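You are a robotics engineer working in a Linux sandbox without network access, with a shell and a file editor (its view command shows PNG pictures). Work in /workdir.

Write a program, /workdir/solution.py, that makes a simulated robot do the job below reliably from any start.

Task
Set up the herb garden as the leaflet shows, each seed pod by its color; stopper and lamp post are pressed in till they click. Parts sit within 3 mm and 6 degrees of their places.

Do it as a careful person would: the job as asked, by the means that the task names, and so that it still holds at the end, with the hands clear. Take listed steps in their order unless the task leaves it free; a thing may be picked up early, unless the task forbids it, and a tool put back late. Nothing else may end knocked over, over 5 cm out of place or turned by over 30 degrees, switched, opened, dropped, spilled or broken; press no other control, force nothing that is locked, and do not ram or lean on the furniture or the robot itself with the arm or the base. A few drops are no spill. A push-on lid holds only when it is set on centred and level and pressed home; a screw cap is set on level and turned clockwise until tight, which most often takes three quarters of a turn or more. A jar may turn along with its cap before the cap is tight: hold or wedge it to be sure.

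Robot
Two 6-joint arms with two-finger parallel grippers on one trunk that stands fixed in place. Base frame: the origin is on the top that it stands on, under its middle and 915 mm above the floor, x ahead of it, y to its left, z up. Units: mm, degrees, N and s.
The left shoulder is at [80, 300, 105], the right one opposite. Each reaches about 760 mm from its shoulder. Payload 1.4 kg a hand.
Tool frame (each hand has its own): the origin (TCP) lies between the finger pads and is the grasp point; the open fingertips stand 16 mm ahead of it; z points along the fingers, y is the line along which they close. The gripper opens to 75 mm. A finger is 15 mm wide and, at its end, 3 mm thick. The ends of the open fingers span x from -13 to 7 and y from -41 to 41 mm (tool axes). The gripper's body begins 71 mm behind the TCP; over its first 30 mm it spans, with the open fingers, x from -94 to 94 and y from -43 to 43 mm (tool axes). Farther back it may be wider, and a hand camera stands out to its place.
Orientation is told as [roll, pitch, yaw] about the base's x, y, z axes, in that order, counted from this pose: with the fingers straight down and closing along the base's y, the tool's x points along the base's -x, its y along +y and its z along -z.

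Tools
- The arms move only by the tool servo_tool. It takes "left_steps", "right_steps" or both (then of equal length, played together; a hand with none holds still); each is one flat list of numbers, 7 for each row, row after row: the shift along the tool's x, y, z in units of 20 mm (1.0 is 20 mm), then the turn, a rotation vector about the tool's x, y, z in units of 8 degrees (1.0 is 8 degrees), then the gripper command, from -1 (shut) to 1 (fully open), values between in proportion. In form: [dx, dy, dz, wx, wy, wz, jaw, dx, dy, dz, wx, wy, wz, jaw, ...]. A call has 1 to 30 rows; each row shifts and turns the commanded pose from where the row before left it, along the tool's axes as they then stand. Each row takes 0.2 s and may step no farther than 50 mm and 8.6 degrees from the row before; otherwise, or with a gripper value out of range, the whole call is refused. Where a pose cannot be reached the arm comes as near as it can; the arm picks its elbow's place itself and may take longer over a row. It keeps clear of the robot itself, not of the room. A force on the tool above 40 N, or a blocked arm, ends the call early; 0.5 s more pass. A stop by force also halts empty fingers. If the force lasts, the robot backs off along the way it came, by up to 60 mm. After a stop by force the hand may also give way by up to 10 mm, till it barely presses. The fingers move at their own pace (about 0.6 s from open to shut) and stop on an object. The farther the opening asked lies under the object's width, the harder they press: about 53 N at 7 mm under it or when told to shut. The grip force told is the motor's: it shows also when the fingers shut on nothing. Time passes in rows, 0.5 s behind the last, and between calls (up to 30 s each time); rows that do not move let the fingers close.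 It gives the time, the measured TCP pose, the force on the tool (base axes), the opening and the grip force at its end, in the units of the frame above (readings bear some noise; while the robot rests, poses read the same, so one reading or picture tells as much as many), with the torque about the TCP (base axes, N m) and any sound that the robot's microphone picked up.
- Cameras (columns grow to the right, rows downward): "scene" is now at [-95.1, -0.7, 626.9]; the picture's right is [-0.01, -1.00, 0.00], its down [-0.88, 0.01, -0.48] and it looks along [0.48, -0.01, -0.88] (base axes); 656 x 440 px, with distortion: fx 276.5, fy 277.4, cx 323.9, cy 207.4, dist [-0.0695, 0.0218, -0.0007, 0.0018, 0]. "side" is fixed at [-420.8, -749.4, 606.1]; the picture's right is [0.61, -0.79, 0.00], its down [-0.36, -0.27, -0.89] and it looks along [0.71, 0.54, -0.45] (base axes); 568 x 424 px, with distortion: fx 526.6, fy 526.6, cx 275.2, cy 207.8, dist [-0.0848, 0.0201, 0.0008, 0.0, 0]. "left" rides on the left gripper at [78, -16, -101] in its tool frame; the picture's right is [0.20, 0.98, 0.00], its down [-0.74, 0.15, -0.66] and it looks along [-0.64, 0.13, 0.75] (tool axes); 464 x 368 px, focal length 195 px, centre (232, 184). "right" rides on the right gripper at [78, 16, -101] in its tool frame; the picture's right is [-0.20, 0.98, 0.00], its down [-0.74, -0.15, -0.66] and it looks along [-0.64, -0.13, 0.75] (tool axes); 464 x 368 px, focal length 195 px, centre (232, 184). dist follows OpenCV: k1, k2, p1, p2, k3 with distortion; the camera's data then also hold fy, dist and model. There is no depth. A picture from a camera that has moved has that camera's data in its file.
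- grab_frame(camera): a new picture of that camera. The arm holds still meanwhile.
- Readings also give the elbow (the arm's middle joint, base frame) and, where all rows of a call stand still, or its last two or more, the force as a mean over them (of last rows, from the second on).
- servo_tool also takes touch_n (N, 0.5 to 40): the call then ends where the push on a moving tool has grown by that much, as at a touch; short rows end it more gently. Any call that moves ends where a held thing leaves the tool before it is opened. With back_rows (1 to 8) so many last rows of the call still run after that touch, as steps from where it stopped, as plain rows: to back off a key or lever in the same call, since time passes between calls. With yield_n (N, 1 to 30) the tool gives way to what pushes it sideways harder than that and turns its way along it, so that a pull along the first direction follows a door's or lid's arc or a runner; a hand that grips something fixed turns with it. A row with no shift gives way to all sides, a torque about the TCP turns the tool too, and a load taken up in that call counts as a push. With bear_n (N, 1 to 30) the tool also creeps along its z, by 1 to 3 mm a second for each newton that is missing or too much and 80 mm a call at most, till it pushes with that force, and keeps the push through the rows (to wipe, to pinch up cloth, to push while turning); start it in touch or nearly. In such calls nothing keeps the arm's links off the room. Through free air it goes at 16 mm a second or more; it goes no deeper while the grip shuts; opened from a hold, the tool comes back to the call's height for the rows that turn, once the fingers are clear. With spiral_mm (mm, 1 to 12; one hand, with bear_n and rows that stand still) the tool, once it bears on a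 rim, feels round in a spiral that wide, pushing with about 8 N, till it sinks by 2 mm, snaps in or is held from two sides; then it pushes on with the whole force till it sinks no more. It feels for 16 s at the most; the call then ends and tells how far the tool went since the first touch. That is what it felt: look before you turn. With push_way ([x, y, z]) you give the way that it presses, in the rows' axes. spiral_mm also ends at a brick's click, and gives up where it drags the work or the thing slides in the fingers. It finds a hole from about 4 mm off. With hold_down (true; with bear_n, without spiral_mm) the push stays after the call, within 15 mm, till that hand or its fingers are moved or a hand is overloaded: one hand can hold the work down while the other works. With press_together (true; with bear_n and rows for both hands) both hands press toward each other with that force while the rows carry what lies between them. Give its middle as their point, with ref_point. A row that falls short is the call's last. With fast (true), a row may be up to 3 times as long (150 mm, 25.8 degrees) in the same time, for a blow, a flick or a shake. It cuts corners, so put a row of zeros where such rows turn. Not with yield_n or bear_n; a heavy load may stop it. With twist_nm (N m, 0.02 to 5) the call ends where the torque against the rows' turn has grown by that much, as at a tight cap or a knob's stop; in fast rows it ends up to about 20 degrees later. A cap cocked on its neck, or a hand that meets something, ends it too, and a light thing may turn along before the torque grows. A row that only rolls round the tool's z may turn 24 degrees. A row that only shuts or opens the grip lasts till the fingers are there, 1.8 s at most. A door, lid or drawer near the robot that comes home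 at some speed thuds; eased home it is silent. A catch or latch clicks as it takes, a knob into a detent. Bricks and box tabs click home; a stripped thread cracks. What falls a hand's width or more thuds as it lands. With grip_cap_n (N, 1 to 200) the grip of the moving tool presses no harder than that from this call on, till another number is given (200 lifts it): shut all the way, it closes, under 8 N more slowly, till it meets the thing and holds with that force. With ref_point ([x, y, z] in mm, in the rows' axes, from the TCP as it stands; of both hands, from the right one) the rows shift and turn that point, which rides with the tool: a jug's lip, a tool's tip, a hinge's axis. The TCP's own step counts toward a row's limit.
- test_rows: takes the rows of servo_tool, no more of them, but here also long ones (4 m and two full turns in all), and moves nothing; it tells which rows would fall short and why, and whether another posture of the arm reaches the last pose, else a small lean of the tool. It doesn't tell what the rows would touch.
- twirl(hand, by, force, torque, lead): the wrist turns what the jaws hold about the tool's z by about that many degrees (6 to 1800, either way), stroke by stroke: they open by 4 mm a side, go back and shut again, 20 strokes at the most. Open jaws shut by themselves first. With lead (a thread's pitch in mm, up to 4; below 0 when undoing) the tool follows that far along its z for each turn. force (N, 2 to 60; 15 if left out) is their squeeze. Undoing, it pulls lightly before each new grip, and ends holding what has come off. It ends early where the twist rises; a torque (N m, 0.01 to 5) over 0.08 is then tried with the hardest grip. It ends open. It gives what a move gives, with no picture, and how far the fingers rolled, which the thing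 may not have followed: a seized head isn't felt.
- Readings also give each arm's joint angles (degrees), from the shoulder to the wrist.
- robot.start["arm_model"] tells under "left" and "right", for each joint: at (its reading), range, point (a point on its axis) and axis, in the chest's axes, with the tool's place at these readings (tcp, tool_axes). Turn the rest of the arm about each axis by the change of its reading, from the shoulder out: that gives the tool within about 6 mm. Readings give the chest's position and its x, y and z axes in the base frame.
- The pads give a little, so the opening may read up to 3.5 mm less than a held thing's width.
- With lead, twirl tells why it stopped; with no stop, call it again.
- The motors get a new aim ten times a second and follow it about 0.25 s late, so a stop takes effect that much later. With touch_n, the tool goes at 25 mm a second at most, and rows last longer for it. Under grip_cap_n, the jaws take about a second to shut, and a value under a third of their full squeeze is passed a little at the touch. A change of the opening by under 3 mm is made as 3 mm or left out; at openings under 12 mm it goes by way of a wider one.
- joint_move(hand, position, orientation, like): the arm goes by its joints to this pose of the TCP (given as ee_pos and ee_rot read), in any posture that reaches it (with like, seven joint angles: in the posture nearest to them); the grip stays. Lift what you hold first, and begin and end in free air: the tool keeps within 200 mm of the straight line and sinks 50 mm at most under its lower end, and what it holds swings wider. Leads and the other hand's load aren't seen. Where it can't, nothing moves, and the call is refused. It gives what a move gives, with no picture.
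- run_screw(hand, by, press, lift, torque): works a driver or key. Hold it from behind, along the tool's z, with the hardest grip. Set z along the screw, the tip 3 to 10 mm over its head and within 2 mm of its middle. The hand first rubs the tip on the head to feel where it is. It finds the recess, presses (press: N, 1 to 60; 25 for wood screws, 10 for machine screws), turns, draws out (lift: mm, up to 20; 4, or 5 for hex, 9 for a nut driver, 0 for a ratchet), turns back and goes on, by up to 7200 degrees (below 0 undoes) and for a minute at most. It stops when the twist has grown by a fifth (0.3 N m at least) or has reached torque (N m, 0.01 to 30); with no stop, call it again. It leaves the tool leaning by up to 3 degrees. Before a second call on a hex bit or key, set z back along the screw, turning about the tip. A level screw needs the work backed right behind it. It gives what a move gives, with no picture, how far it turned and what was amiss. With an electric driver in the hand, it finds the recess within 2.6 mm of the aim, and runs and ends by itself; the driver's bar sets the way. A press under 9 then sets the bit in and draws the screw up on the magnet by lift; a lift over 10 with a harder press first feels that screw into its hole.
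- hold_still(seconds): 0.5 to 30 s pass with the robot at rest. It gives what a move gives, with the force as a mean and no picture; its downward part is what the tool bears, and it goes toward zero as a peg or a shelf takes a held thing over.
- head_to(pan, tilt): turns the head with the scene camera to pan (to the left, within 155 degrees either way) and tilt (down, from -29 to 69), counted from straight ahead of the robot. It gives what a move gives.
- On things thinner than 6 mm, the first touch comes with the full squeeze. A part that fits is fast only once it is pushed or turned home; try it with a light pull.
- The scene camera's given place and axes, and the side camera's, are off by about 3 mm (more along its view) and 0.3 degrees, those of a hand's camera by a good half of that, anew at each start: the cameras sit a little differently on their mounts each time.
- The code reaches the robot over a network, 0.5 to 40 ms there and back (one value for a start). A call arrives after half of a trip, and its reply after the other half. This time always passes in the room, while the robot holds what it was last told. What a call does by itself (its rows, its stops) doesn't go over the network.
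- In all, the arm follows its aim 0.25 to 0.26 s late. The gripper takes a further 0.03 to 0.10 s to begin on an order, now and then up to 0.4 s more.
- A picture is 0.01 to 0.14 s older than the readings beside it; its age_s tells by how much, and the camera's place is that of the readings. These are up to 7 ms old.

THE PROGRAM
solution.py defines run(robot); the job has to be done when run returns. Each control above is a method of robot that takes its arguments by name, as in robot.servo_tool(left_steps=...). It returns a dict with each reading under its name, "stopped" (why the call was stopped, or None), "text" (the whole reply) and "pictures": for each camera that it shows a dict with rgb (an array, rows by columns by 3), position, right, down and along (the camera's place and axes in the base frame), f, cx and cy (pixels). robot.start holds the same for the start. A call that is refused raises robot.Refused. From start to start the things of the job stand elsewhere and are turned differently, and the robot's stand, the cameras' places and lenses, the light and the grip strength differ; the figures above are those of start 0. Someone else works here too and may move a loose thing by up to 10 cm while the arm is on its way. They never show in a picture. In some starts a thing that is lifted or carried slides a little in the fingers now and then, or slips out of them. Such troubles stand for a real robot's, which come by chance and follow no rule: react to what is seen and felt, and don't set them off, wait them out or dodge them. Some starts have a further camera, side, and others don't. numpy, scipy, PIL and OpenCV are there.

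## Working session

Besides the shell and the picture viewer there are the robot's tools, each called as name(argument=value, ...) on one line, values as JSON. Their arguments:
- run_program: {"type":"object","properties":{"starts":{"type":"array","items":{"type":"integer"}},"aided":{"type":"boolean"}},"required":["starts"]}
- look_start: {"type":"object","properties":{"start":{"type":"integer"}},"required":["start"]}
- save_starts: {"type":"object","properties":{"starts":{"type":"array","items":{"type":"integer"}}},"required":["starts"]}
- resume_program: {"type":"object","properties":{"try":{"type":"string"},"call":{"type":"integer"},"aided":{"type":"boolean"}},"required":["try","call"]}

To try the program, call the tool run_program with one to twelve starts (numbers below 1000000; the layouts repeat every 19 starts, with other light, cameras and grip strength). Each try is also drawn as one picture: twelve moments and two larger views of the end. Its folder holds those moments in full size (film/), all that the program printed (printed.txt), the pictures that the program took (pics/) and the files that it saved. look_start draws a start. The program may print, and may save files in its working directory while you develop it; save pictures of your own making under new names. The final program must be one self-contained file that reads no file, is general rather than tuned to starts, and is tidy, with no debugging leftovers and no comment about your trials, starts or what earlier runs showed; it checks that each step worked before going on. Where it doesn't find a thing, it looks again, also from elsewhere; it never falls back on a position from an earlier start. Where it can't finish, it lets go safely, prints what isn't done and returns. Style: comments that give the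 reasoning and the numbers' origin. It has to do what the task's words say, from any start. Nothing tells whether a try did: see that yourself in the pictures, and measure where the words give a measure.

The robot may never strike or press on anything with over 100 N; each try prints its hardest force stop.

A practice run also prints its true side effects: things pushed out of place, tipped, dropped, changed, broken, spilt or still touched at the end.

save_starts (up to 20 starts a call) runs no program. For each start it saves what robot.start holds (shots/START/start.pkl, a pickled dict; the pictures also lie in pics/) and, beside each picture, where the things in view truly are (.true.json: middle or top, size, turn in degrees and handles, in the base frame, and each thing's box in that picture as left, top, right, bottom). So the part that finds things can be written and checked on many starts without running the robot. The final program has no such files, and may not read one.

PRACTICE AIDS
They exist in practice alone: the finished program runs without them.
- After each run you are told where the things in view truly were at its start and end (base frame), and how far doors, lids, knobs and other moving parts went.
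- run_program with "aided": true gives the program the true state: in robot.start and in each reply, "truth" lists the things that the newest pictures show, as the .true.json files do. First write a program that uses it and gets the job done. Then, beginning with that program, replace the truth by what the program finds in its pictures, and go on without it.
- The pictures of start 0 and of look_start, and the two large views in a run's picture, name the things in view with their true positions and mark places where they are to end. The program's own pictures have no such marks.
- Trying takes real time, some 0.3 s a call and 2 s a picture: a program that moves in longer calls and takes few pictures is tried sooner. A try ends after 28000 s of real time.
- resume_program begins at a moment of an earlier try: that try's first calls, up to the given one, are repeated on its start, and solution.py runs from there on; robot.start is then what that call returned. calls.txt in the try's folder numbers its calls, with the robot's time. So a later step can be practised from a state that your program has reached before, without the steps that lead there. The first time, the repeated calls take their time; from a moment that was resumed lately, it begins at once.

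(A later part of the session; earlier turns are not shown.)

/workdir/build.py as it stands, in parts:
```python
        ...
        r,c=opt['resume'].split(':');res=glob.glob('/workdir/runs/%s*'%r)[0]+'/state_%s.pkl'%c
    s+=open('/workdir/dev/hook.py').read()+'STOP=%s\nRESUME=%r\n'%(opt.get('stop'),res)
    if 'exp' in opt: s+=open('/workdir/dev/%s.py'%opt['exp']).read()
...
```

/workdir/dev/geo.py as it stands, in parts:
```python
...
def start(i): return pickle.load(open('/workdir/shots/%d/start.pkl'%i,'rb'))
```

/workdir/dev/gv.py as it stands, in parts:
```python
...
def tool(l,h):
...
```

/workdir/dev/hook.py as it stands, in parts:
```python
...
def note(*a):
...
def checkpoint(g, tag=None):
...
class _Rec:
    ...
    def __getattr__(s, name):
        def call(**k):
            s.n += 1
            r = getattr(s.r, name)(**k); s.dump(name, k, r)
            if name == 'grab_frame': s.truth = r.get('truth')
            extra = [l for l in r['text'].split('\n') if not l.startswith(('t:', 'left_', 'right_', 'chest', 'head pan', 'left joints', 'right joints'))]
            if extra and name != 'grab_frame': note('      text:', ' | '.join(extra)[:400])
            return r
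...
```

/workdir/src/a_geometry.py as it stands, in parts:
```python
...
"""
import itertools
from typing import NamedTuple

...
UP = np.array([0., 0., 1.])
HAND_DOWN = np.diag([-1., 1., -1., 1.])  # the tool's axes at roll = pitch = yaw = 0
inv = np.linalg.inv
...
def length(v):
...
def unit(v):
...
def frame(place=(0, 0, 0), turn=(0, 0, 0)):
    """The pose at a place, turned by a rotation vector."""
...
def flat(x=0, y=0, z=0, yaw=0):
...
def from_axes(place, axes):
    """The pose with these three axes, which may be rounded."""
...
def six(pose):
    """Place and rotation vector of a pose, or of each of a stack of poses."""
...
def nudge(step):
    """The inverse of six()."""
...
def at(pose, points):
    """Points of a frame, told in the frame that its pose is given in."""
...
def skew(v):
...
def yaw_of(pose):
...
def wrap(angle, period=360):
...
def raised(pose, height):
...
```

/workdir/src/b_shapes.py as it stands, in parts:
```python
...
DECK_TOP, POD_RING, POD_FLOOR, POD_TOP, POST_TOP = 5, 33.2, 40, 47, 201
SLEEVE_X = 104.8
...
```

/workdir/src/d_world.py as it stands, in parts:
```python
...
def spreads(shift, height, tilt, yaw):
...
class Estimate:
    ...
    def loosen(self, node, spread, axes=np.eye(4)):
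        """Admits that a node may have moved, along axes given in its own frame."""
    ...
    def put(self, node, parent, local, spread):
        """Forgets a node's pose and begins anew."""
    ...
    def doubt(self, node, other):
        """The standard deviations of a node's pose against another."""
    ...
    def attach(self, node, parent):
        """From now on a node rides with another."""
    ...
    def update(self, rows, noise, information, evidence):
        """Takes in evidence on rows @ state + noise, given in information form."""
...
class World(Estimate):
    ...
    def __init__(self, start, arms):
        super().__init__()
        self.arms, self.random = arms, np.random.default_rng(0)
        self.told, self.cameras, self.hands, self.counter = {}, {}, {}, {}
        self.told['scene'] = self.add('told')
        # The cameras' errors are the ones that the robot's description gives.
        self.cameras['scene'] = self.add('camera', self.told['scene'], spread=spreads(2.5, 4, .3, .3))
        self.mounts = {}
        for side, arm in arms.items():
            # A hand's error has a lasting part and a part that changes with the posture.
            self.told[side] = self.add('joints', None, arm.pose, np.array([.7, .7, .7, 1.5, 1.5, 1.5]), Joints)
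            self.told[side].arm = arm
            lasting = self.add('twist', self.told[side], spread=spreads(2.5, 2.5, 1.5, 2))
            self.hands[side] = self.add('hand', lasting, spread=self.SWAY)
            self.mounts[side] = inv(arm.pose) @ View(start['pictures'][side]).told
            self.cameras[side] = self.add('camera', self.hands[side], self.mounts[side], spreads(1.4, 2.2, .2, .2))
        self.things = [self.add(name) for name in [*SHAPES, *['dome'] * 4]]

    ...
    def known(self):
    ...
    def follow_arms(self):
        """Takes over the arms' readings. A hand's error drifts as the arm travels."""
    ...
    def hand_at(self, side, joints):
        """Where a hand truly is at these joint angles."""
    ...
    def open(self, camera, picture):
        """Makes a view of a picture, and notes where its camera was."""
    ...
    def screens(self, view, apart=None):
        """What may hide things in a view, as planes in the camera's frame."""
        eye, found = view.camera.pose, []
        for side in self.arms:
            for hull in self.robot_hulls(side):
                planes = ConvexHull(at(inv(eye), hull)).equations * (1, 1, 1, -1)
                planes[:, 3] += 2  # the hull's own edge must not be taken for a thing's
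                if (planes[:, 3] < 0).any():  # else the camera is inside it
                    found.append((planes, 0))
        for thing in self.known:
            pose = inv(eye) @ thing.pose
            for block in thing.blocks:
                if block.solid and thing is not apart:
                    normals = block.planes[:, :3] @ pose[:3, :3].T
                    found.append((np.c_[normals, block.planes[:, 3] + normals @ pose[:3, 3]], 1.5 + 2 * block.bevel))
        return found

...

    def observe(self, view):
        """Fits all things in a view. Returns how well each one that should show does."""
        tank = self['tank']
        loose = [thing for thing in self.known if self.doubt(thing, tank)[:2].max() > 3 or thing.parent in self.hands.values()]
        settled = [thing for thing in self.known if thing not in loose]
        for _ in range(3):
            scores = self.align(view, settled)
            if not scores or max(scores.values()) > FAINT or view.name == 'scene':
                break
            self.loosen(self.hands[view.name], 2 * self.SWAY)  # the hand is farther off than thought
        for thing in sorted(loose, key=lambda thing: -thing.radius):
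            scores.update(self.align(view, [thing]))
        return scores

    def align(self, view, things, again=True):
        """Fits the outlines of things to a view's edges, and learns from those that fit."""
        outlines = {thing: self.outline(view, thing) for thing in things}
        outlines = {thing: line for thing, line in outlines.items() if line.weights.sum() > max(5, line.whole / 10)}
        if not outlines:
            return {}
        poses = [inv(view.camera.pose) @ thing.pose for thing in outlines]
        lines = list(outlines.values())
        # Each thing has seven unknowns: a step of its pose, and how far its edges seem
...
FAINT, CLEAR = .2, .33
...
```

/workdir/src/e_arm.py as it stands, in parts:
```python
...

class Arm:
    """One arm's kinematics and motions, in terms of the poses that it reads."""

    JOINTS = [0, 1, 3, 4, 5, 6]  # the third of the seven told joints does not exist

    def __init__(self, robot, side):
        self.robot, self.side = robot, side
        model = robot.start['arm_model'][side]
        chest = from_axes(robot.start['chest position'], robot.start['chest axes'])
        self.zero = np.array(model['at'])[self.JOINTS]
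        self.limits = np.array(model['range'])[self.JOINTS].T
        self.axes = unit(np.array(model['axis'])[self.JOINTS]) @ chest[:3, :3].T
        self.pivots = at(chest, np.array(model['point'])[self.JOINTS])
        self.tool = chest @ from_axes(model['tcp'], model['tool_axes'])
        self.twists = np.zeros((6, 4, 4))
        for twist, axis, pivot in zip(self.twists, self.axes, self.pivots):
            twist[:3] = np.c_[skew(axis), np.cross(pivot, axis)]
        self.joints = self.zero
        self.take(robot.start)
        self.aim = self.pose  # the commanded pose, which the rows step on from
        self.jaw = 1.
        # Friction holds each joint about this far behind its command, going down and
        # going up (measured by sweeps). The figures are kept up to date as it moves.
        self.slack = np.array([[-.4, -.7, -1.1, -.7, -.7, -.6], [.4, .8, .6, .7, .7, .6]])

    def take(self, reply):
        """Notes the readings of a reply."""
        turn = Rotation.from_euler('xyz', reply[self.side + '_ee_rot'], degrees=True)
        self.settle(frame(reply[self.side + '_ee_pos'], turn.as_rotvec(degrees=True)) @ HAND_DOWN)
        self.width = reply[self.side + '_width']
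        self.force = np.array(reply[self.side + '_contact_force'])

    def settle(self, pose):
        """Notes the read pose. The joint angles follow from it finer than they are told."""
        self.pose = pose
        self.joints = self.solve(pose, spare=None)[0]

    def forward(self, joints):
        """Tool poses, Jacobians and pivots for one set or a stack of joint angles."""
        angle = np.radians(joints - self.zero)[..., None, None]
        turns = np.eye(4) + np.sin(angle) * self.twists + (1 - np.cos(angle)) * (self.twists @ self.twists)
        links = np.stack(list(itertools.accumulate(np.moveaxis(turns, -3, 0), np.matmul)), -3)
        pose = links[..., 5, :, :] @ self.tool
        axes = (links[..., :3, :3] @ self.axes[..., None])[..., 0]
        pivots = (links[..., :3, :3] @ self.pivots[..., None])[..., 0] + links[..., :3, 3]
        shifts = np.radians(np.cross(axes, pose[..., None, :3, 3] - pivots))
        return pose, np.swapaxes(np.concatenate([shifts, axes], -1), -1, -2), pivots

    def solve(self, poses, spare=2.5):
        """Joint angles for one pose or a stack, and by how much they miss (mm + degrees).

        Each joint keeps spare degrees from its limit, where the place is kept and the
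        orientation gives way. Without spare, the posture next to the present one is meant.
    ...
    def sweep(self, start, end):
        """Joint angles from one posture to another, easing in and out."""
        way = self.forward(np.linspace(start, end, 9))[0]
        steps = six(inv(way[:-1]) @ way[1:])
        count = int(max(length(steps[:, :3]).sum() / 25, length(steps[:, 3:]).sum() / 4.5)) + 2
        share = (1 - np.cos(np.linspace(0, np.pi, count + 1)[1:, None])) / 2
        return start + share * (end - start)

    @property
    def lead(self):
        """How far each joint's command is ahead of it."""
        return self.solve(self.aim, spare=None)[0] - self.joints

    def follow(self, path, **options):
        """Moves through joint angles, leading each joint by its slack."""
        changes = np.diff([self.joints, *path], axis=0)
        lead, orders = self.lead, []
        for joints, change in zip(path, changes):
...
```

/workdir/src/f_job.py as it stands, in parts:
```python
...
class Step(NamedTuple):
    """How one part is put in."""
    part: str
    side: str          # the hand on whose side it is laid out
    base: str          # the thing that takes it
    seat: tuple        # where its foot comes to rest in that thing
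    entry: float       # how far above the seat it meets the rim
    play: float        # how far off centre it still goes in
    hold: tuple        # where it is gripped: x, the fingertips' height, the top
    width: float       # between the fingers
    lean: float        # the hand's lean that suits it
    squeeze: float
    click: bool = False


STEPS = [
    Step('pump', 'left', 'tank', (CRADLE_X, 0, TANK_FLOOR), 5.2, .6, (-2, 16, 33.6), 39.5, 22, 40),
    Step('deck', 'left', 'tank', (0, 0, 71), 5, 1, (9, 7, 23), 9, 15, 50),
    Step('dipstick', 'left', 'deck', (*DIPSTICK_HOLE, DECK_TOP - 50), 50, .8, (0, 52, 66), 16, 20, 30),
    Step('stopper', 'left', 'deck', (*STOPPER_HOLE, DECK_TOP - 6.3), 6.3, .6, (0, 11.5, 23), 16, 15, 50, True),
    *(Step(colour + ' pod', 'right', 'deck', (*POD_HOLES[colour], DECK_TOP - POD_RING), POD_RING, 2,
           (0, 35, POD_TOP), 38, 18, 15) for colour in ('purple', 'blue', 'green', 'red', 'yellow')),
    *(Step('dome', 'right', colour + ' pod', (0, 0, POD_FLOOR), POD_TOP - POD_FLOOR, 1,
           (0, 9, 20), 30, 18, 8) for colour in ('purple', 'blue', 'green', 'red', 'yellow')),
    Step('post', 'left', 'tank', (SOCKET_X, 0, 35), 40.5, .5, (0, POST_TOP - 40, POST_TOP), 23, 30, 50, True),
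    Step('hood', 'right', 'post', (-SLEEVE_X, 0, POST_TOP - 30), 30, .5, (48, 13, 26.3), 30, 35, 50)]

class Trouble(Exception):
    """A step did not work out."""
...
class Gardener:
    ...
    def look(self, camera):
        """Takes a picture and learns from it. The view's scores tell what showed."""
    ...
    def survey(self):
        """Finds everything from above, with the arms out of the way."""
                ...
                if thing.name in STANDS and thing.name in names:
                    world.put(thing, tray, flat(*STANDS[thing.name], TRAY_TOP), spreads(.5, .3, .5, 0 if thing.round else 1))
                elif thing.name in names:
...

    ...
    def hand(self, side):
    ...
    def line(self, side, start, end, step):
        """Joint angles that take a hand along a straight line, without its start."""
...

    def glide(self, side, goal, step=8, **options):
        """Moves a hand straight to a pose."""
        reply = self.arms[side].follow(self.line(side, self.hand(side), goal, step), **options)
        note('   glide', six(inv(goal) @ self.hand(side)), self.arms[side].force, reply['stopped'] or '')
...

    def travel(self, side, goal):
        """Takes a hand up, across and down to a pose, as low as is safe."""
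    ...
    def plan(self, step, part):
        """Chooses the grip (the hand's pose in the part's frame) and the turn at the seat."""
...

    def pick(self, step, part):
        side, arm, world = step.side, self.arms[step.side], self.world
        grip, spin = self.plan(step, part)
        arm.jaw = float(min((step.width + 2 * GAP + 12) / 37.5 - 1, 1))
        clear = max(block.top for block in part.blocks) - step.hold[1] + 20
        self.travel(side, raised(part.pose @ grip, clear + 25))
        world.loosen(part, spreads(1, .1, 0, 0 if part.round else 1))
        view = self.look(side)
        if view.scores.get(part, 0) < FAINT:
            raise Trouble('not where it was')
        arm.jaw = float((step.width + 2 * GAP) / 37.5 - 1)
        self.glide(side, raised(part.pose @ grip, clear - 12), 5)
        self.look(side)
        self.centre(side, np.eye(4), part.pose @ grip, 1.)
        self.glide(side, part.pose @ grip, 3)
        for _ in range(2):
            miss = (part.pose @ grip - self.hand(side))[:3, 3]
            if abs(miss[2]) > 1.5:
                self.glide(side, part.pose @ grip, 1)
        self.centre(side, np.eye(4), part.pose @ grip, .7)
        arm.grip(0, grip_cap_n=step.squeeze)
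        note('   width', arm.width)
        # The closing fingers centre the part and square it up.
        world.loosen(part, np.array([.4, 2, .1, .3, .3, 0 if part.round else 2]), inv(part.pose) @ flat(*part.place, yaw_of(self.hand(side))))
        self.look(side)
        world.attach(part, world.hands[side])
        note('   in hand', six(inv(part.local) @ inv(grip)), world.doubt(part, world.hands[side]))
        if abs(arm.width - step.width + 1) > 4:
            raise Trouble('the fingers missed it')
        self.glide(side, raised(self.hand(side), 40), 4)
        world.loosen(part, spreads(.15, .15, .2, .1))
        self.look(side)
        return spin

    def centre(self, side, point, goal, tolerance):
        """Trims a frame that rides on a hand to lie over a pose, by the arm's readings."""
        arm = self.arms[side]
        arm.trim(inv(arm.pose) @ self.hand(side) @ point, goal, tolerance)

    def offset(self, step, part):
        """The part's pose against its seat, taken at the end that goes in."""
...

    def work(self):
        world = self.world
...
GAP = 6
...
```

```bash
cd /workdir
python - <<'E'
s=open('src/e_arm.py').read()
a=s.index('class Arm:');b=s.index('    def forward')
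s=s[:a]+'''class Arm:
    """One arm's kinematics and motions, in terms of the angles that it reads.

    Each joint is a spring that drags its link against dry friction, so a link stays
    put while its command is within a band round it. The figures were measured by
    pressing on the counter and by watching small steps with the hand's camera.
    """

    JOINTS = [0, 1, 3, 4, 5, 6]  # the third of the seven told joints does not exist
    STIFFNESS = np.radians([80, 80, 80, 10, 10, 10])  # N m a degree
    BACKLASH = np.array([.15, 0, 0, 0, .1, .1])  # gravity takes it out of the three others

    def __init__(self, robot, side):
        self.robot, self.side = robot, side
        model = robot.start['arm_model'][side]
        chest = from_axes(robot.start['chest position'], robot.start['chest axes'])
        self.zero = np.array(model['at'])[self.JOINTS]
        self.limits = np.array(model['range'])[self.JOINTS].T
        self.axes = unit(np.array(model['axis'])[self.JOINTS]) @ chest[:3, :3].T
        self.pivots = at(chest, np.array(model['point'])[self.JOINTS])
        self.tool = chest @ from_axes(model['tcp'], model['tool_axes'])
        self.twists = np.zeros((6, 4, 4))
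        for twist, axis, pivot in zip(self.twists, self.axes, self.pivots):
            twist[:3] = np.c_[skew(axis), np.cross(pivot, axis)]
        self.joints = self.zero
        self.take(robot.start)
        self.aim = self.read  # the commanded pose, which the rows step on from
        self.jaw = 1.
        # The friction bands' middles and half widths are kept up to date as it moves.
        self.middle, self.band = np.zeros(6), np.array([.45, .9, .8, .7, .8, .55])

    def take(self, reply):
        """Notes the readings of a reply."""
        turn = Rotation.from_euler('xyz', reply[self.side + '_ee_rot'], degrees=True)
        self.settle(frame(reply[self.side + '_ee_pos'], turn.as_rotvec(degrees=True)) @ HAND_DOWN)
        self.width = reply[self.side + '_width']
        self.force = np.array(reply.get(self.side + '_mean force', reply[self.side + '_contact_force']))

    def settle(self, read):
        """Notes the read pose. The motors' angles follow from it finer than they are told."""
        motors = self.solve(read, spare=None)[0]
        self.joints = np.clip(self.joints, motors - self.BACKLASH, motors + self.BACKLASH)
        self.read, self.pose = read, self.forward(self.joints)[0]

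'''+s[b:]
a=s.index('    @property\n    def lead')
s=s[:a]+'''    def follow(self, path, push=None):
        """Moves through joint angles, leading each joint by its friction.

        A joint that is not to move is commanded to the middle of its band, where the
        command's jitter cannot shift it. With push, the springs are wound up as well.
        """
        way, anchor, orders = np.zeros(6), self.joints, []
        for joints in path:
            moved = abs(joints - anchor) > .1
            way, anchor = np.where(moved, np.sign(joints - anchor), way), np.where(moved, joints, anchor)
            orders.append(joints + self.middle + way * self.band + (0 if push is None else push))
        driven = abs(path[-1] - [self.joints, *path][-4:][0]) > .4
        self.joints = path[-1] - way  # so that the links end trailing their motors
        reply = self.command(self.forward(np.array(orders))[0])
        if push is None and not reply['stopped']:
            short = np.clip(path[-1] - self.joints, -.6, .6) * driven
            self.middle = np.clip(self.middle + .3 * short, -1.5, 1.5)
            self.band = np.clip(self.band + .2 * way * short, .2, 2)
        return reply

    def wind_up(self, point, force):
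        """How far the commands must lead the joints to press down at a point of the tool."""
        pose, jacobian, _ = self.forward(self.joints)
        wrench = np.r_[np.degrees(-force * UP), np.cross(pose[:3, :3] @ point, -force * UP)] / 1000
        return jacobian.T @ wrench / self.STIFFNESS

    def command(self, poses, **options):
        """Sends the commanded pose through these poses, and returns the last reply."""
        rows, aim = [], self.aim
        for pose in [*poses, poses[-1], poses[-1]]:  # two still rows let the arm come to rest
            # A row may step 50 mm and 8.6 degrees at most.
            way = six(inv(aim) @ pose)
            for left in range(int(max(length(way[:3]) / 48, length(way[3:]) / 8.3)) + 1, 0, -1):
                step = np.round(six(inv(aim) @ pose) / left, 6)
                aim = aim @ nudge(step)
                rows.append([*step[:3] / 20, *step[3:] / 8, self.jaw])
        for first in range(0, len(rows), 30):
            steps = np.ravel(rows[first:first + 30]).tolist()
            reply = self.robot.servo_tool(**{self.side + '_steps': steps}, **options)
            if reply['stopped'] or 'out of reach' in reply['text']:
                self.take(reply)
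                self.sync()
                return {**reply, 'stopped': reply['stopped'] or 'out of reach'}
        self.take(reply)
        self.aim = aim
        return reply

    def sync(self):
        """Sets the commanded pose to the read one, where it is not known."""
        self.aim = self.read
        turn = Rotation.from_matrix((self.aim @ HAND_DOWN)[:3, :3]).as_euler('xyz', degrees=True)
        try:
            self.take(self.robot.joint_move(hand=self.side, position=self.aim[:3, 3].tolist(), orientation=turn.tolist()))
        except self.robot.Refused as refusal:
            print('The', self.side, 'arm goes on from where it is:', refusal)

    def grip(self, opening, **options):
        """Moves the fingers toward an opening in mm, with the arm relaxed."""
        relaxed = self.forward(self.joints + self.middle)[0]
        self.command([relaxed])
        self.set_jaw(opening)
        return self.command([relaxed], **options)

    def set_jaw(self, opening):
        """The opening that the fingers take up during the next motion."""
        self.jaw = float(np.clip(opening / 37.5 - 1, -1, 1))
'''
open('src/e_arm.py','w').write(s)

s=open('src/d_world.py').read()
a=s.index('    def observe');b=s.index('    def align')
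s=s[:a]+'''    def observe(self, view):
        """Fits all things in a view. Returns how well each one that should show does."""
        tank = self['tank']
        loose = [thing for thing in self.known if self.doubt(thing, tank)[:2].max() > 3 or thing.parent in self.hands.values()]
        settled = [thing for thing in self.known if thing not in loose]
        scores = self.align(view, settled)
        if scores and max(scores.values()) < FAINT and view.name != 'scene':
            # Perhaps the hand is farther off than thought.
            covariance = self.covariance.copy()
            self.loosen(self.hands[view.name], 2 * self.SWAY)
            scores = self.align(view, settled)
            if max(scores.values(), default=0) < FAINT:
                self.covariance = covariance
        for thing in sorted(loose, key=lambda thing: -thing.radius):
            scores.update(self.align(view, [thing]))
        return scores

'''+s[b:]
s=s.replace("self.mounts[side] = inv(arm.pose) @","self.mounts[side] = inv(arm.read) @")
open('src/d_world.py','w').write(s)

s=open('src/f_job.py').read()
s=s.replace("""    def glide(self, side, goal, step=8, **options):
        \"\"\"Moves a hand straight to a pose.\"\"\"
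        reply = self.arms[side].follow(self.line(side, self.hand(side), goal, step), **options)""","""    def glide(self, side, goal, step=8, push=None):
        \"\"\"Moves a hand straight to a pose.\"\"\"
        reply = self.arms[side].follow(self.line(side, self.hand(side), goal, step), push)""")
a=s.index('    def pick(');b=s.index('    def work(')
s=s[:a]+'''    def pick(self, step, part):
        side, arm, world = step.side, self.arms[step.side], self.world
        grip, spin = self.plan(step, part)
        arm.set_jaw(step.width + 2 * GAP + 12)
        clear = max(block.top for block in part.blocks) - step.hold[1] + 20
        self.travel(side, raised(part.pose @ grip, clear + 25))
        world.loosen(part, spreads(1, .1, 0, 0 if part.round else 1))
        view = self.look(side)
        if view.scores.get(part, 0) < FAINT:
            raise Trouble('not where it was')
        arm.set_jaw(step.width + 2 * GAP)
        self.glide(side, raised(part.pose @ grip, clear - 12), 5)
        self.look(side)
        self.glide(side, part.pose @ grip, 3)
        self.trim(side, np.eye(4), part.pose @ grip, 1.2)
        if (self.hand(side) - part.pose @ grip)[2, 3] > 1.5:
            self.dip(side, np.eye(4), (part.pose @ grip)[2, 3])
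        arm.grip(0, grip_cap_n=step.squeeze)
        note('   width', arm.width)
        # The closing fingers centre the part and square it up.
        world.loosen(part, np.array([.4, 2, .1, .3, .3, 0 if part.round else 2]), inv(part.pose) @ flat(*part.place, yaw_of(self.hand(side))))
        self.look(side)
        world.attach(part, world.hands[side])
        note('   in hand', six(inv(part.local) @ inv(grip)), world.doubt(part, world.hands[side]))
        if abs(arm.width - step.width + 1) > 4:
            raise Trouble('the fingers missed it')
        self.glide(side, raised(self.hand(side), 40), 4)
        world.loosen(part, spreads(.15, .15, .2, .1))
        self.look(side)
        return spin

    def dipped(self, side, joints, point, height):
        """The joint angles at which the shoulder alone has brought a point to a height."""
        joints = joints.copy()
        for _ in range(2):
            heights = (self.world.hand_at(side, joints + [[0] * 6, SHOULDER]) @ point)[:, 2, 3]
            joints += SHOULDER * (height - heights[0]) / (heights[1] - heights[0])
        return joints

    def dip(self, side, point, height, push=None):
        """Lowers a hand by the shoulder alone. Friction holds the other joints exactly."""
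        arm = self.arms[side]
        arm.follow(np.linspace(arm.joints, self.dipped(side, arm.joints, point, height), 6)[1:], push)
        note('   dip %.1f' % ((self.hand(side) @ point)[2, 3] - height), arm.force)

    def trim(self, side, point, goal, tolerance):
        """Turns the wrist so that a dip would bring a frame on the hand to a pose.

        A joint starts with a jerk but stops precisely, so it backs off and comes
        again, always the same way. The tilt that this costs is slight.
        """
        arm = self.arms[side]
        for attempt in range(8):
            self.world.follow_arms()
            joints = self.dipped(side, arm.joints, point, goal[2, 3])
            ends = self.world.hand_at(side, joints + np.vstack([np.zeros(6), np.eye(6)[3:] * .1])) @ point
            misses = np.array([[*(goal - end)[:2, 3], wrap(yaw_of(goal) - yaw_of(end))] for end in ends])
            change = np.r_[0, 0, 0, np.linalg.solve((misses[0] - misses[1:]).T / .1, misses[0]).clip(-3, 3)]
            # A degree of either tilting joint is 3.3 mm at the fingers.
            wanted = abs(change) > [1, 1, 1, tolerance / 3.3, tolerance / 3.3, tolerance]
            note('   trim', misses[0], wanted[3:])
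            if not wanted.any():
                break
            back = np.array([0, 0, 0, .7, .7, .7]) * wanted
            arm.follow(arm.joints + change * wanted + np.outer([1, 1, .4, 0], back))

    def offset(self, step, part):
        """The part's pose against its seat, taken at the end that goes in."""
        self.world.follow_arms()
        nose = flat(SLEEVE_X if part.name == 'hood' else 0)
        seat = self.seat(step)
        if part.round:
            seat = seat @ flat(yaw=yaw_of(inv(seat) @ part.pose))
        return six(inv(seat @ nose) @ part.pose @ nose)

    def place(self, step, part, spin):
        side, arm, world = step.side, self.arms[step.side], self.world
        nose = flat(SLEEVE_X if part.name == 'hood' else 0)

        def over(height):
            return self.seat(step) @ flat(z=height, yaw=spin)

        def show(tag):
            note('  ', tag, self.offset(step, part), 'sd', world.doubt(part, world[step.base]))

        self.travel(side, over(step.entry + 22) @ inv(part.local))
        self.look(side)
        if part.name in ('deck', 'post', 'hood'):
            self.look('scene')
        show('hover')
        for attempt in range(4):
            self.glide(side, over(step.entry + 12) @ inv(part.local), 3)
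            self.glide(side, over(step.entry + 3.5) @ inv(part.local), 2)
            for _ in range(3):
                self.trim(side, part.local @ nose, over(step.entry) @ nose, step.play / 3)
                before = self.offset(step, part)
                self.look(side)
                show('seen')
                if length((self.offset(step, part) - before)[:2]) < step.play / 3:
                    break
            self.dip(side, part.local @ nose, (over(step.entry - 3.5) @ nose)[2, 3], 0)
            show('dipped')
            if self.offset(step, part)[2] < step.entry - 1.5:
                break
            self.look(side)
            show('BLOCKED')
        else:
            raise Trouble('it does not go in')
        while True:
            height = self.offset(step, part)[2]
            goal = max(height - 9, -2.5)
            self.glide(side, over(goal) @ inv(part.local), 1.5, 0)
            show('down')
            if goal < 0 or self.offset(step, part)[2] > goal + 4:
                break
        self.look(side)
        show('seen')
        if step.click:
            for force in (6, 12, 18, 24, 30):
                reply = self.glide(side, raised(self.hand(side), -1), 1, arm.wind_up((part.local @ nose)[:3, 3], force))
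                show('pressed')
                if 'click' in reply['text']:
                    break
            self.look(side)
            show('seen')
        world.attach(part, world[step.base])
        arm.grip(step.width + 2 * GAP)
        world.loosen(part, spreads(1, 1.5, 1, 0 if part.round else 1))
        self.glide(side, raised(self.hand(side), max(block.top for block in part.blocks) - step.hold[1] + 15), 4)
        self.look(side)
        show('released')
        if part.name not in ('post', 'hood'):
            world.put(part, world[step.base], flat(*step.seat), spreads(step.play / 2, .3, .2, 0 if part.round else .4))

'''+s[b:]
s=s.replace("""            for side in self.arms:
                self.sync(side)""","""            for arm in self.arms.values():
                arm.sync()""")
s=s.replace("GAP = 6\n","GAP = 6\nSHOULDER = np.eye(6)[1]\n")
s=s.replace("(9, 7, 23), 9, 15, 50)","(9, 7, 23), 11, 15, 50)")
open('src/f_job.py','w').write(s)
s=open('dev/hook.py').read()
s=s.replace("'left joints', 'right joints'))]","'left joints', 'right joints')) and l]")
open('dev/hook.py','w').write(s)
E
python build.py stop=4
```

```text
1372 lines
```

run_program(starts=[0], aided=true)

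```text
start 0: the program ran to its end; ended at 168 s after 93 calls; force stops 0; side effects: garden pump is still touched; picture: runs/014_start0/film.png
truly, at the start (base frame, mm): herb garden tank middle [320.0, 60.0, 38.0], turned -88.0 degrees; water pump middle [352.0, 261.0, 32.0], turned -96.0 degrees; pod deck middle [248.0, 371.0, 21.0], turned -96.0 degrees; basil seed pod middle [262.0, -426.0, 33.0], turned -87.0 degrees; clear dome middle [319.0, -303.0, 23.0], turned -87.0 degrees; chili seed pod middle [268.0, -546.0, 33.0], turned -87.0 degrees; clear dome middle [322.0, -363.0, 23.0], turned -87.0 degrees; dill seed pod middle [256.0, -307.0, 33.0], turned -87.0 degrees; clear dome middle [325.0, -423.0, 23.0], turned -87.0 degrees; thyme seed pod middle [259.0, -366.0, 33.0], turned -87.0 degrees; clear dome middle [328.0, -483.0, 23.0], turned -87.0 degrees; mint seed pod middle [265.0, -486.0, 33.0], turned -87.0 degrees; clear dome middle [331.0, -543.0, 23.0], turned -87.0 degrees; orange dipstick middle [366.0, 400.0, 42.0], turned -96.0 degrees; grow lamp hood middle [432.0, -418.0, 26.0], turned -87.0 degrees; teal filler stopper middle [359.0, 335.0, 21.0], turned -96.0 degrees
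truly, at the end (base frame, mm): herb garden tank middle [320.0, 60.0, 38.0], turned -88.0 degrees; water pump middle [337.0, 60.0, 38.0], turned -89.0 degrees; pod deck middle [248.0, 371.0, 21.0], turned -96.0 degrees; basil seed pod middle [262.0, -426.0, 33.0], turned -87.0 degrees; clear dome middle [319.0, -303.0, 23.0], turned -87.0 degrees; chili seed pod middle [268.0, -546.0, 33.0], turned -87.0 degrees; clear dome middle [322.0, -363.0, 23.0], turned -87.0 degrees; dill seed pod middle [256.0, -307.0, 33.0], turned -87.0 degrees; clear dome middle [325.0, -423.0, 23.0], turned -87.0 degrees; thyme seed pod middle [259.0, -366.0, 33.0], turned -87.0 degrees; clear dome middle [328.0, -483.0, 23.0], turned -87.0 degrees; mint seed pod middle [265.0, -486.0, 33.0], turned -87.0 degrees; clear dome middle [331.0, -543.0, 23.0], turned -87.0 degrees; orange dipstick middle [366.0, 400.0, 42.0], turned -96.0 degrees; grow lamp hood middle [432.0, -418.0, 26.0], turned -87.0 degrees; teal filler stopper middle [359.0, 335.0, 21.0], turned -96.0 degrees
  File "solution.py", line 1367, in run
    else: _run(REC)
          ~~~~^^^^^
  File "solution.py", line 1304, in run
    Gardener(robot).work()
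    ~~~~~~~~~~~~~~~~~~~~^^
  File "solution.py", line 1295, in work
    self.place(step, part, spin)
    ~~~~~~~~~~^^^^^^^^^^^^^^^^^^
  File "solution.py", line 1248, in place
    raise Trouble('it does not go in')
<run_path>.Trouble: it does not go in

calls 93 real 209 cpu 13
```

```bash
cd /workdir && grep -v spot runs/014_start0/out.txt | cut -c1-170 
```

```text
   look 8 scene 
   look 10 scene post 0.28
## call 11 t 36
== pump tank
   travel left [190.  525.3 300. ] room 18 at 301 [ 1.7  0.3 -1.8  0.3 -0.  -0.2] 
   plan cost 1.8 lean 27 turn 0 spin 0
   travel left [342.5 260.5 117.5] room 18 at 300 [ 0.8 -2.1  0.6 -0.3  0.3  0.1] 
   look 15 left 
   glide [ 0.6 -0.9  0.4  0.1  0.3  0.2] [-0.4 -1.4  1.9] 
   look 17 left deck 0.34
   glide [ 2.6 -0.3  1.5  0.   0.4 -0.2] [-0.3 -1.   2.4] 
   trim [ 1.   0.3 -0.2] [False False False]
   width 39.6
   look 21 left tank 0.37 pump 0.33 deck 0.38
   in hand [-2.  -0.4 -2.6  0.1  0.7 -0.4] [2.  1.5 1.5 0.3 0.3 0.6]
   glide [ 6.2  0.2  2.1 -0.   1.2  0. ] [ 0.2 -0.5 -3.7] 
   look 23 left deck 0.41 pump 0.46
   travel left [326.4  59.   66.7] room 18 at 150 [ 2.3 -0.6 -0.1  0.1  0.5  0. ] 
   look 25 left pump 0.66
   hover [-1.3 -0.4 26.9  0.2 -0.2 -0.1] sd [0.3 0.2 0.2 0.2 0.3 0.4]
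   glide [-0.  -0.  -0.5  0.2  0.1 -0.3] [-0.5 -0.5  1.9] 
   glide [ 1.2 -0.9 -0.3  0.4 -0.   0. ] [0.4 0.4 1.7] 
   trim [1.8 0.6 0.2] [ True  True False]
   trim [ 1.8 -0.8  0.1] [ True  True False]
   trim [-0.4  0.7  0.1] [ True  True False]
   trim [0.  1.1 0.1] [ True  True False]
   trim [ 1.2 -1.   0.1] [ True False False]
   trim [-0.3  0.5  0.1] [ True False False]
   trim [-0.4  0.6  0.1] [ True False False]
   trim [ 1.1 -0.9  0.1] [ True False False]
   look 36 left pump 0.54
   seen [ 0.8  0.   8.5  0.1 -0.5 -0.3] sd [0.3 0.2 0.2 0.2 0.3 0.4]
   trim [-0.2 -0.7  0.3] [False  True  True]
   trim [-0.5 -0.9 -0.1] [False  True False]
   trim [-0.7 -1.1 -0.1] [False  True False]
   trim [1.4 1.5 0.2] [False  True False]
   trim [-0.2 -0.4  0. ] [False  True False]
   trim [-0.5 -0.9 -0. ] [False  True False]
   trim [1.2 0.9 0.2] [False  True False]
   trim [-0.1 -0.6  0. ] [False  True False]
   look 45 left pump 0.39
   seen [ 1.4  0.   8.7  0.1 -0.7 -0. ] sd [0.3 0.2 0.2 0.2 0.2 0.3]
   trim [-0.8 -0.7  0. ] [False  True False]
   trim [0.6 1.  0.2] [ True  True False]
   trim [-1.1 -1.2  0. ] [False  True False]
   trim [-0.8 -0.9  0. ] [False  True False]
   trim [0.8 0.6 0.2] [False  True False]
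   trim [-0.2 -0.3  0.1] [False  True False]
   trim [ 0.1 -0.1  0.1] [False False False]
   look 52 left pump 0.46
   seen [ 0.4 -0.7  8.5 -0.1 -0.5 -0.1] sd [0.3 0.2 0.2 0.2 0.2 0.3]
   dip 4.2 [-2.2  3.   2.1]
   dipped [-0.  -0.2  5.9  0.2 -0.2 -0.1] sd [0.4 0.4 0.4 0.2 0.2 0.3]
   look 54 left pump 0.63
   BLOCKED [ 0.2 -0.4  6.4  0.2 -0.3 -0.1] sd [0.2 0.2 0.2 0.2 0.2 0.3]
   glide [ 3.5  1.4  2.9 -0.1  0.5  0.1] [-0.4 -0.6 -4. ] 
   glide [-0.9 -2.  -0.1  0.4  0.  -0.1] [0.1 0.2 2. ] 
   trim [-0.1  1.5  0.1] [ True  True False]
   trim [1.2 0.  0.1] [ True  True False]
   trim [-0.1  1.7  0.1] [ True  True False]
   trim [-1.6  1.1 -0. ] [ True  True False]
   trim [-1.   0.  -0.1] [ True  True False]
   trim [1.3 0.4 0.1] [ True  True False]
   trim [ 0.4 -0.8 -0. ] [ True  True False]
   trim [-2.2  0.8 -0.1] [ True  True False]
   look 65 left pump 0.56
   seen [ 0.9 -0.6  9.1  0.1 -0.2  0.1] sd [0.2 0.2 0.2 0.2 0.2 0.3]
   dip 4.0 [-2.5  3.3  2.6]
   dipped [0.3 0.  5.7 0.5 0.2 0. ] sd [0.4 0.4 0.4 0.2 0.2 0.3]
   look 67 left pump 0.54
   BLOCKED [ 0.5 -0.2  6.3  0.4  0.2  0. ] sd [0.2 0.2 0.2 0.1 0.2 0.3]
   glide [ 2.2  1.2  2.1 -0.4  0.4  0.2] [ 0.2  0.1 -3.9] 
   glide [ 1.3  1.   0.5 -0.3  0.3  0.1] [-0.3  0.1  1.9] 
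   trim [ 1.5 -1.6 -0. ] [ True False False]
   trim [-0.9  0.9 -0. ] [ True False False]
   trim [ 0.9 -0.9 -0. ] [ True False False]
   trim [-1.2  1.2 -0. ] [ True False False]
   trim [ 0.2 -0.2 -0. ] [ True False False]
   trim [ 1.5 -1.6 -0. ] [ True False False]
   trim [ 0.5 -0.5 -0. ] [ True False False]
   trim [-0.8  0.8 -0. ] [ True False False]
   look 78 left pump 0.51
   seen [ 0.1 -0.3  8.2  0.1 -0.1  0.1] sd [0.2 0.2 0.2 0.2 0.2 0.3]
   dip 3.8 [-2.5  3.3  1.6]
   dipped [-0.4  0.3  5.5  0.4  0.2  0.1] sd [0.4 0.4 0.4 0.2 0.2 0.3]
   look 80 left pump 0.52
   BLOCKED [ 0.  -0.   6.2  0.3  0.2  0.1] sd [0.2 0.2 0.2 0.1 0.2 0.3]
   glide [ 0.1 -0.   0.5 -0.2  0.2  0.1] [-0.1 -0.1 -4. ] 
   glide [-0.3 -0.3 -0.1  0.1 -0.1 -0. ] [-0.  -0.1  1.7] 
   trim [ 0.4 -0.4 -0. ] [ True False False]
   trim [-0.6  0.8  0. ] [ True False False]
   trim [-1.5  1.7  0. ] [ True False False]
   trim [-0.9  1.1  0. ] [ True False False]
   trim [ 1.2 -1.   0. ] [ True False False]
   trim [ 1.3 -0.9  0. ] [ True  True False]
   trim [ 1.6 -1.6  0. ] [ True False False]
   trim [ 0.6 -0.1  0.1] [ True  True False]
   look 91 left pump 0.59
   seen [ 1.7 -1.5  9.8 -0.2 -0.5 -0. ] sd [0.2 0.2 0.2 0.1 0.2 0.3]
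   dip 3.3 [-2.1  2.9  1.3]
   dipped [ 1.5 -0.2  5.   0.5 -0.2  0. ] sd [0.5 0.4 0.4 0.2 0.2 0.3]
   look 93 left pump 0.46
   BLOCKED [ 1.9 -0.4  5.6  0.5 -0.3  0. ] sd [0.2 0.2 0.2 0.1 0.2 0.2]
Traceback (most recent call last):
  File "solution.py", line 1367, in run
    else: _run(REC)
          ~~~~^^^^^
  File "solution.py", line 1304, in run
    Gardener(robot).work()
    ~~~~~~~~~~~~~~~~~~~~^^
  File "solution.py", line 1295, in work
    self.place(step, part, spin)
    ~~~~~~~~~~^^^^^^^^^^^^^^^^^^
  File "solution.py", line 1248, in place
    raise Trouble('it does not go in')
<run_path>.Trouble: it does not go in
```

```bash
cd /workdir && python - <<'E'
s=open('src/f_job.py').read()
a=s.index('    def dipped(');b=s.index('    def offset(')
s=s[:a]+s[b:]
s=s.replace("""        self.trim(side, np.eye(4), part.pose @ grip, 1.2)
        if (self.hand(side) - part.pose @ grip)[2, 3] > 1.5:
            self.dip(side, np.eye(4), (part.pose @ grip)[2, 3])
""","""        for _ in range(3):
            if length((self.hand(side) - part.pose @ grip)[:3, 3]) > 2:
                self.glide(side, part.pose @ grip, 1)
""")
s=s.replace("\nSHOULDER = np.eye(6)[1]","")
s=s.replace("""    play: float        # how far off centre it still goes in
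""","""    tilt: tuple        # about its x and y, to dip a corner into the rim
""")
s=s.replace("5.2, .6, (-2","6.3, (3, 3.5), (-2").replace("(0, 0, 71), 5, 1,","(0, 0, 71), 5, (1, 1.7),").replace("50, .8, (0, 52","50, (6, 6), (0, 52").replace("6.3, .6, (0, 11.5","6.3, (4, 4), (0, 11.5")
s=s.replace("POD_RING, 2,","POD_RING, (0, 0),").replace("POD_TOP - POD_FLOOR, 1,","POD_TOP - POD_FLOOR, (3, 3),").replace("40.5, .5,","40.5, (4, 6),").replace("30, .5, (48","30, (-3.5, -5), (48")
a=s.index('    def place(');b=s.index('        while True:\n            height')
s=s[:a]+'''    def over(self, step, part, height, inward=0, tilt=0):
        """The hand's pose that holds a part over its seat, moved and tipped toward the shoulder."""
        nose, toward = flat(SLEEVE_X if part.name == 'hood' else 0), np.array([-1, 1 if step.side == 'left' else -1])
        aside = frame((*inward * toward, height), (*tilt * np.array(step.tilt) * (-toward[1], toward[0]), 0))
        return self.seat(step) @ nose @ aside @ flat(yaw=self.spin) @ inv(part.local @ nose)

    def slide(self, side, poses, step):
        """Moves a hand through several poses."""
        poses = [self.hand(side), *poses]
        self.arms[side].follow(np.vstack([self.line(side, a, b, step) for a, b in zip(poses, poses[1:])]), 0)

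    def place(self, step, part, spin):
        side, arm, world = step.side, self.arms[step.side], self.world
        nose = flat(SLEEVE_X if part.name == 'hood' else 0)
        self.spin = spin
        over = functools.partial(self.over, step, part)
        short = -3 if any(step.tilt) else 0

        def show(tag):
            note('  ', tag, self.offset(step, part), 'sd', world.doubt(part, world[step.base]), arm.force)

        self.travel(side, over(step.entry + 25, short, 1))
        self.look(side)
        if part.name in ('deck', 'post', 'hood'):
            self.look('scene')
        show('hover')
        checkpoint(self)
        good = 0
        for attempt in range(8):
            self.glide(side, over(step.entry + 16, short, 1), 3)
            self.glide(side, over(step.entry + 8, short, 1), 2)
            self.look(side)
            show('seen')
            self.slide(side, [over(step.entry - 1.5, short, 1)], 1.5)
            show('touch')
            if short:
                height = max(self.offset(step, part)[2], step.entry - 1.5) - .8
                self.slide(side, [over(height, 5, 1)], 1.5)
                show('slid')
                self.slide(side, [over(step.entry - 3.5, 5, .5), over(step.entry - 5, 4, 0)], 1)
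            else:
                self.slide(side, [over(step.entry - 5)], 1)
            show('sunk')
            entered = self.offset(step, part)[2] < step.entry - 2.5
            self.look(side)
            show('IN' if entered else 'BLOCKED')
            good += entered
            if entered and good >= REPEAT:
                break
            self.slide(side, [raised(self.hand(side), 14)], 3)
        else:
            raise Trouble('it does not go in')
'''+s[b:]
s=s.replace("self.glide(side, over(goal) @ inv(part.local), 1.5, 0)","self.slide(side, [over(goal)], 1.5)")
s=s.replace("spreads(step.play / 2, .3,","spreads(.5, .3,").replace("GAP = 6\n","GAP = 6\nREPEAT = 3\n")
open('src/f_job.py','w').write(s)
s=open('src/a_geometry.py').read().replace("import itertools\n","import functools\nimport itertools\n")
open('src/a_geometry.py','w').write(s)
E
python build.py stop=4 resume=014:11
```

```text
1357 lines
```

resume_program(try="014_start0", call=11, aided=true)

```text
start 0: the program ran to its end; ended at 431 s after 224 calls; force stops 0; side effects: garden stopper is still touched; picture: runs/015_start0/film.png
truly, at the start (base frame, mm): herb garden tank middle [320.0, 60.0, 38.0], turned -88.0 degrees; water pump middle [352.0, 261.0, 32.0], turned -96.0 degrees; pod deck middle [248.0, 371.0, 21.0], turned -96.0 degrees; basil seed pod middle [262.0, -426.0, 33.0], turned -87.0 degrees; clear dome middle [319.0, -303.0, 23.0], turned -87.0 degrees; chili seed pod middle [268.0, -546.0, 33.0], turned -87.0 degrees; clear dome middle [322.0, -363.0, 23.0], turned -87.0 degrees; dill seed pod middle [256.0, -307.0, 33.0], turned -87.0 degrees; clear dome middle [325.0, -423.0, 23.0], turned -87.0 degrees; thyme seed pod middle [259.0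, -366.0, 33.0], turned -87.0 degrees; clear dome middle [328.0, -483.0, 23.0], turned -87.0 degrees; mint seed pod middle [265.0, -486.0, 33.0], turned -87.0 degrees; clear dome middle [331.0, -543.0, 23.0], turned -87.0 degrees; orange dipstick middle [366.0, 400.0, 42.0], turned -96.0 degrees; grow lamp hood middle [432.0, -418.0, 26.0], turned -87.0 degrees; teal filler stopper middle [359.0, 335.0, 21.0], turned -96.0 degrees
truly, at the end (base frame, mm): herb garden tank middle [320.0, 60.0, 38.0], turned -88.0 degrees; water pump middle [338.0, 61.0, 31.0], turned -89.0 degrees; pod deck middle [307.0, 61.0, 78.0], turned -88.0 degrees; basil seed pod middle [262.0, -426.0, 33.0], turned -87.0 degrees; clear dome middle [319.0, -303.0, 23.0], turned -87.0 degrees; chili seed pod middle [268.0, -546.0, 33.0], turned -87.0 degrees; clear dome middle [322.0, -363.0, 23.0], turned -87.0 degrees; dill seed pod middle [256.0, -307.0, 33.0], turned -87.0 degrees; clear dome middle [325.0, -423.0, 23.0], turned -87.0 degrees; thyme seed pod middle [259.0, -366.0, 33.0], turned -87.0 degrees; clear dome middle [328.0, -483.0, 23.0], turned -87.0 degrees; mint seed pod middle [265.0, -486.0, 33.0], turned -87.0 degrees; clear dome middle [331.0, -543.0, 23.0], turned -87.0 degrees; orange dipstick middle [354.0, -26.0, 54.0], turned -134.0 degrees; grow lamp hood middle [432.0, -418.0, 26.0], turned -87.0 degrees; teal filler stopper middle [346.0, 153.0, 99.0], turned -128.0 degrees
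BASE = int(RESUME.split('_')[-1][:-4]); g = _Un(open(RESUME, 'rb')).load(); g.work()
                                                                                ~~~~~~^^
  File "solution.py", line 1280, in work
    self.place(step, part, spin)
    ~~~~~~~~~~^^^^^^^^^^^^^^^^^^
  File "solution.py", line 1233, in place
    raise Trouble('it does not go in')
<run_path>.Trouble: it does not go in

calls 224 real 587 cpu 31
```

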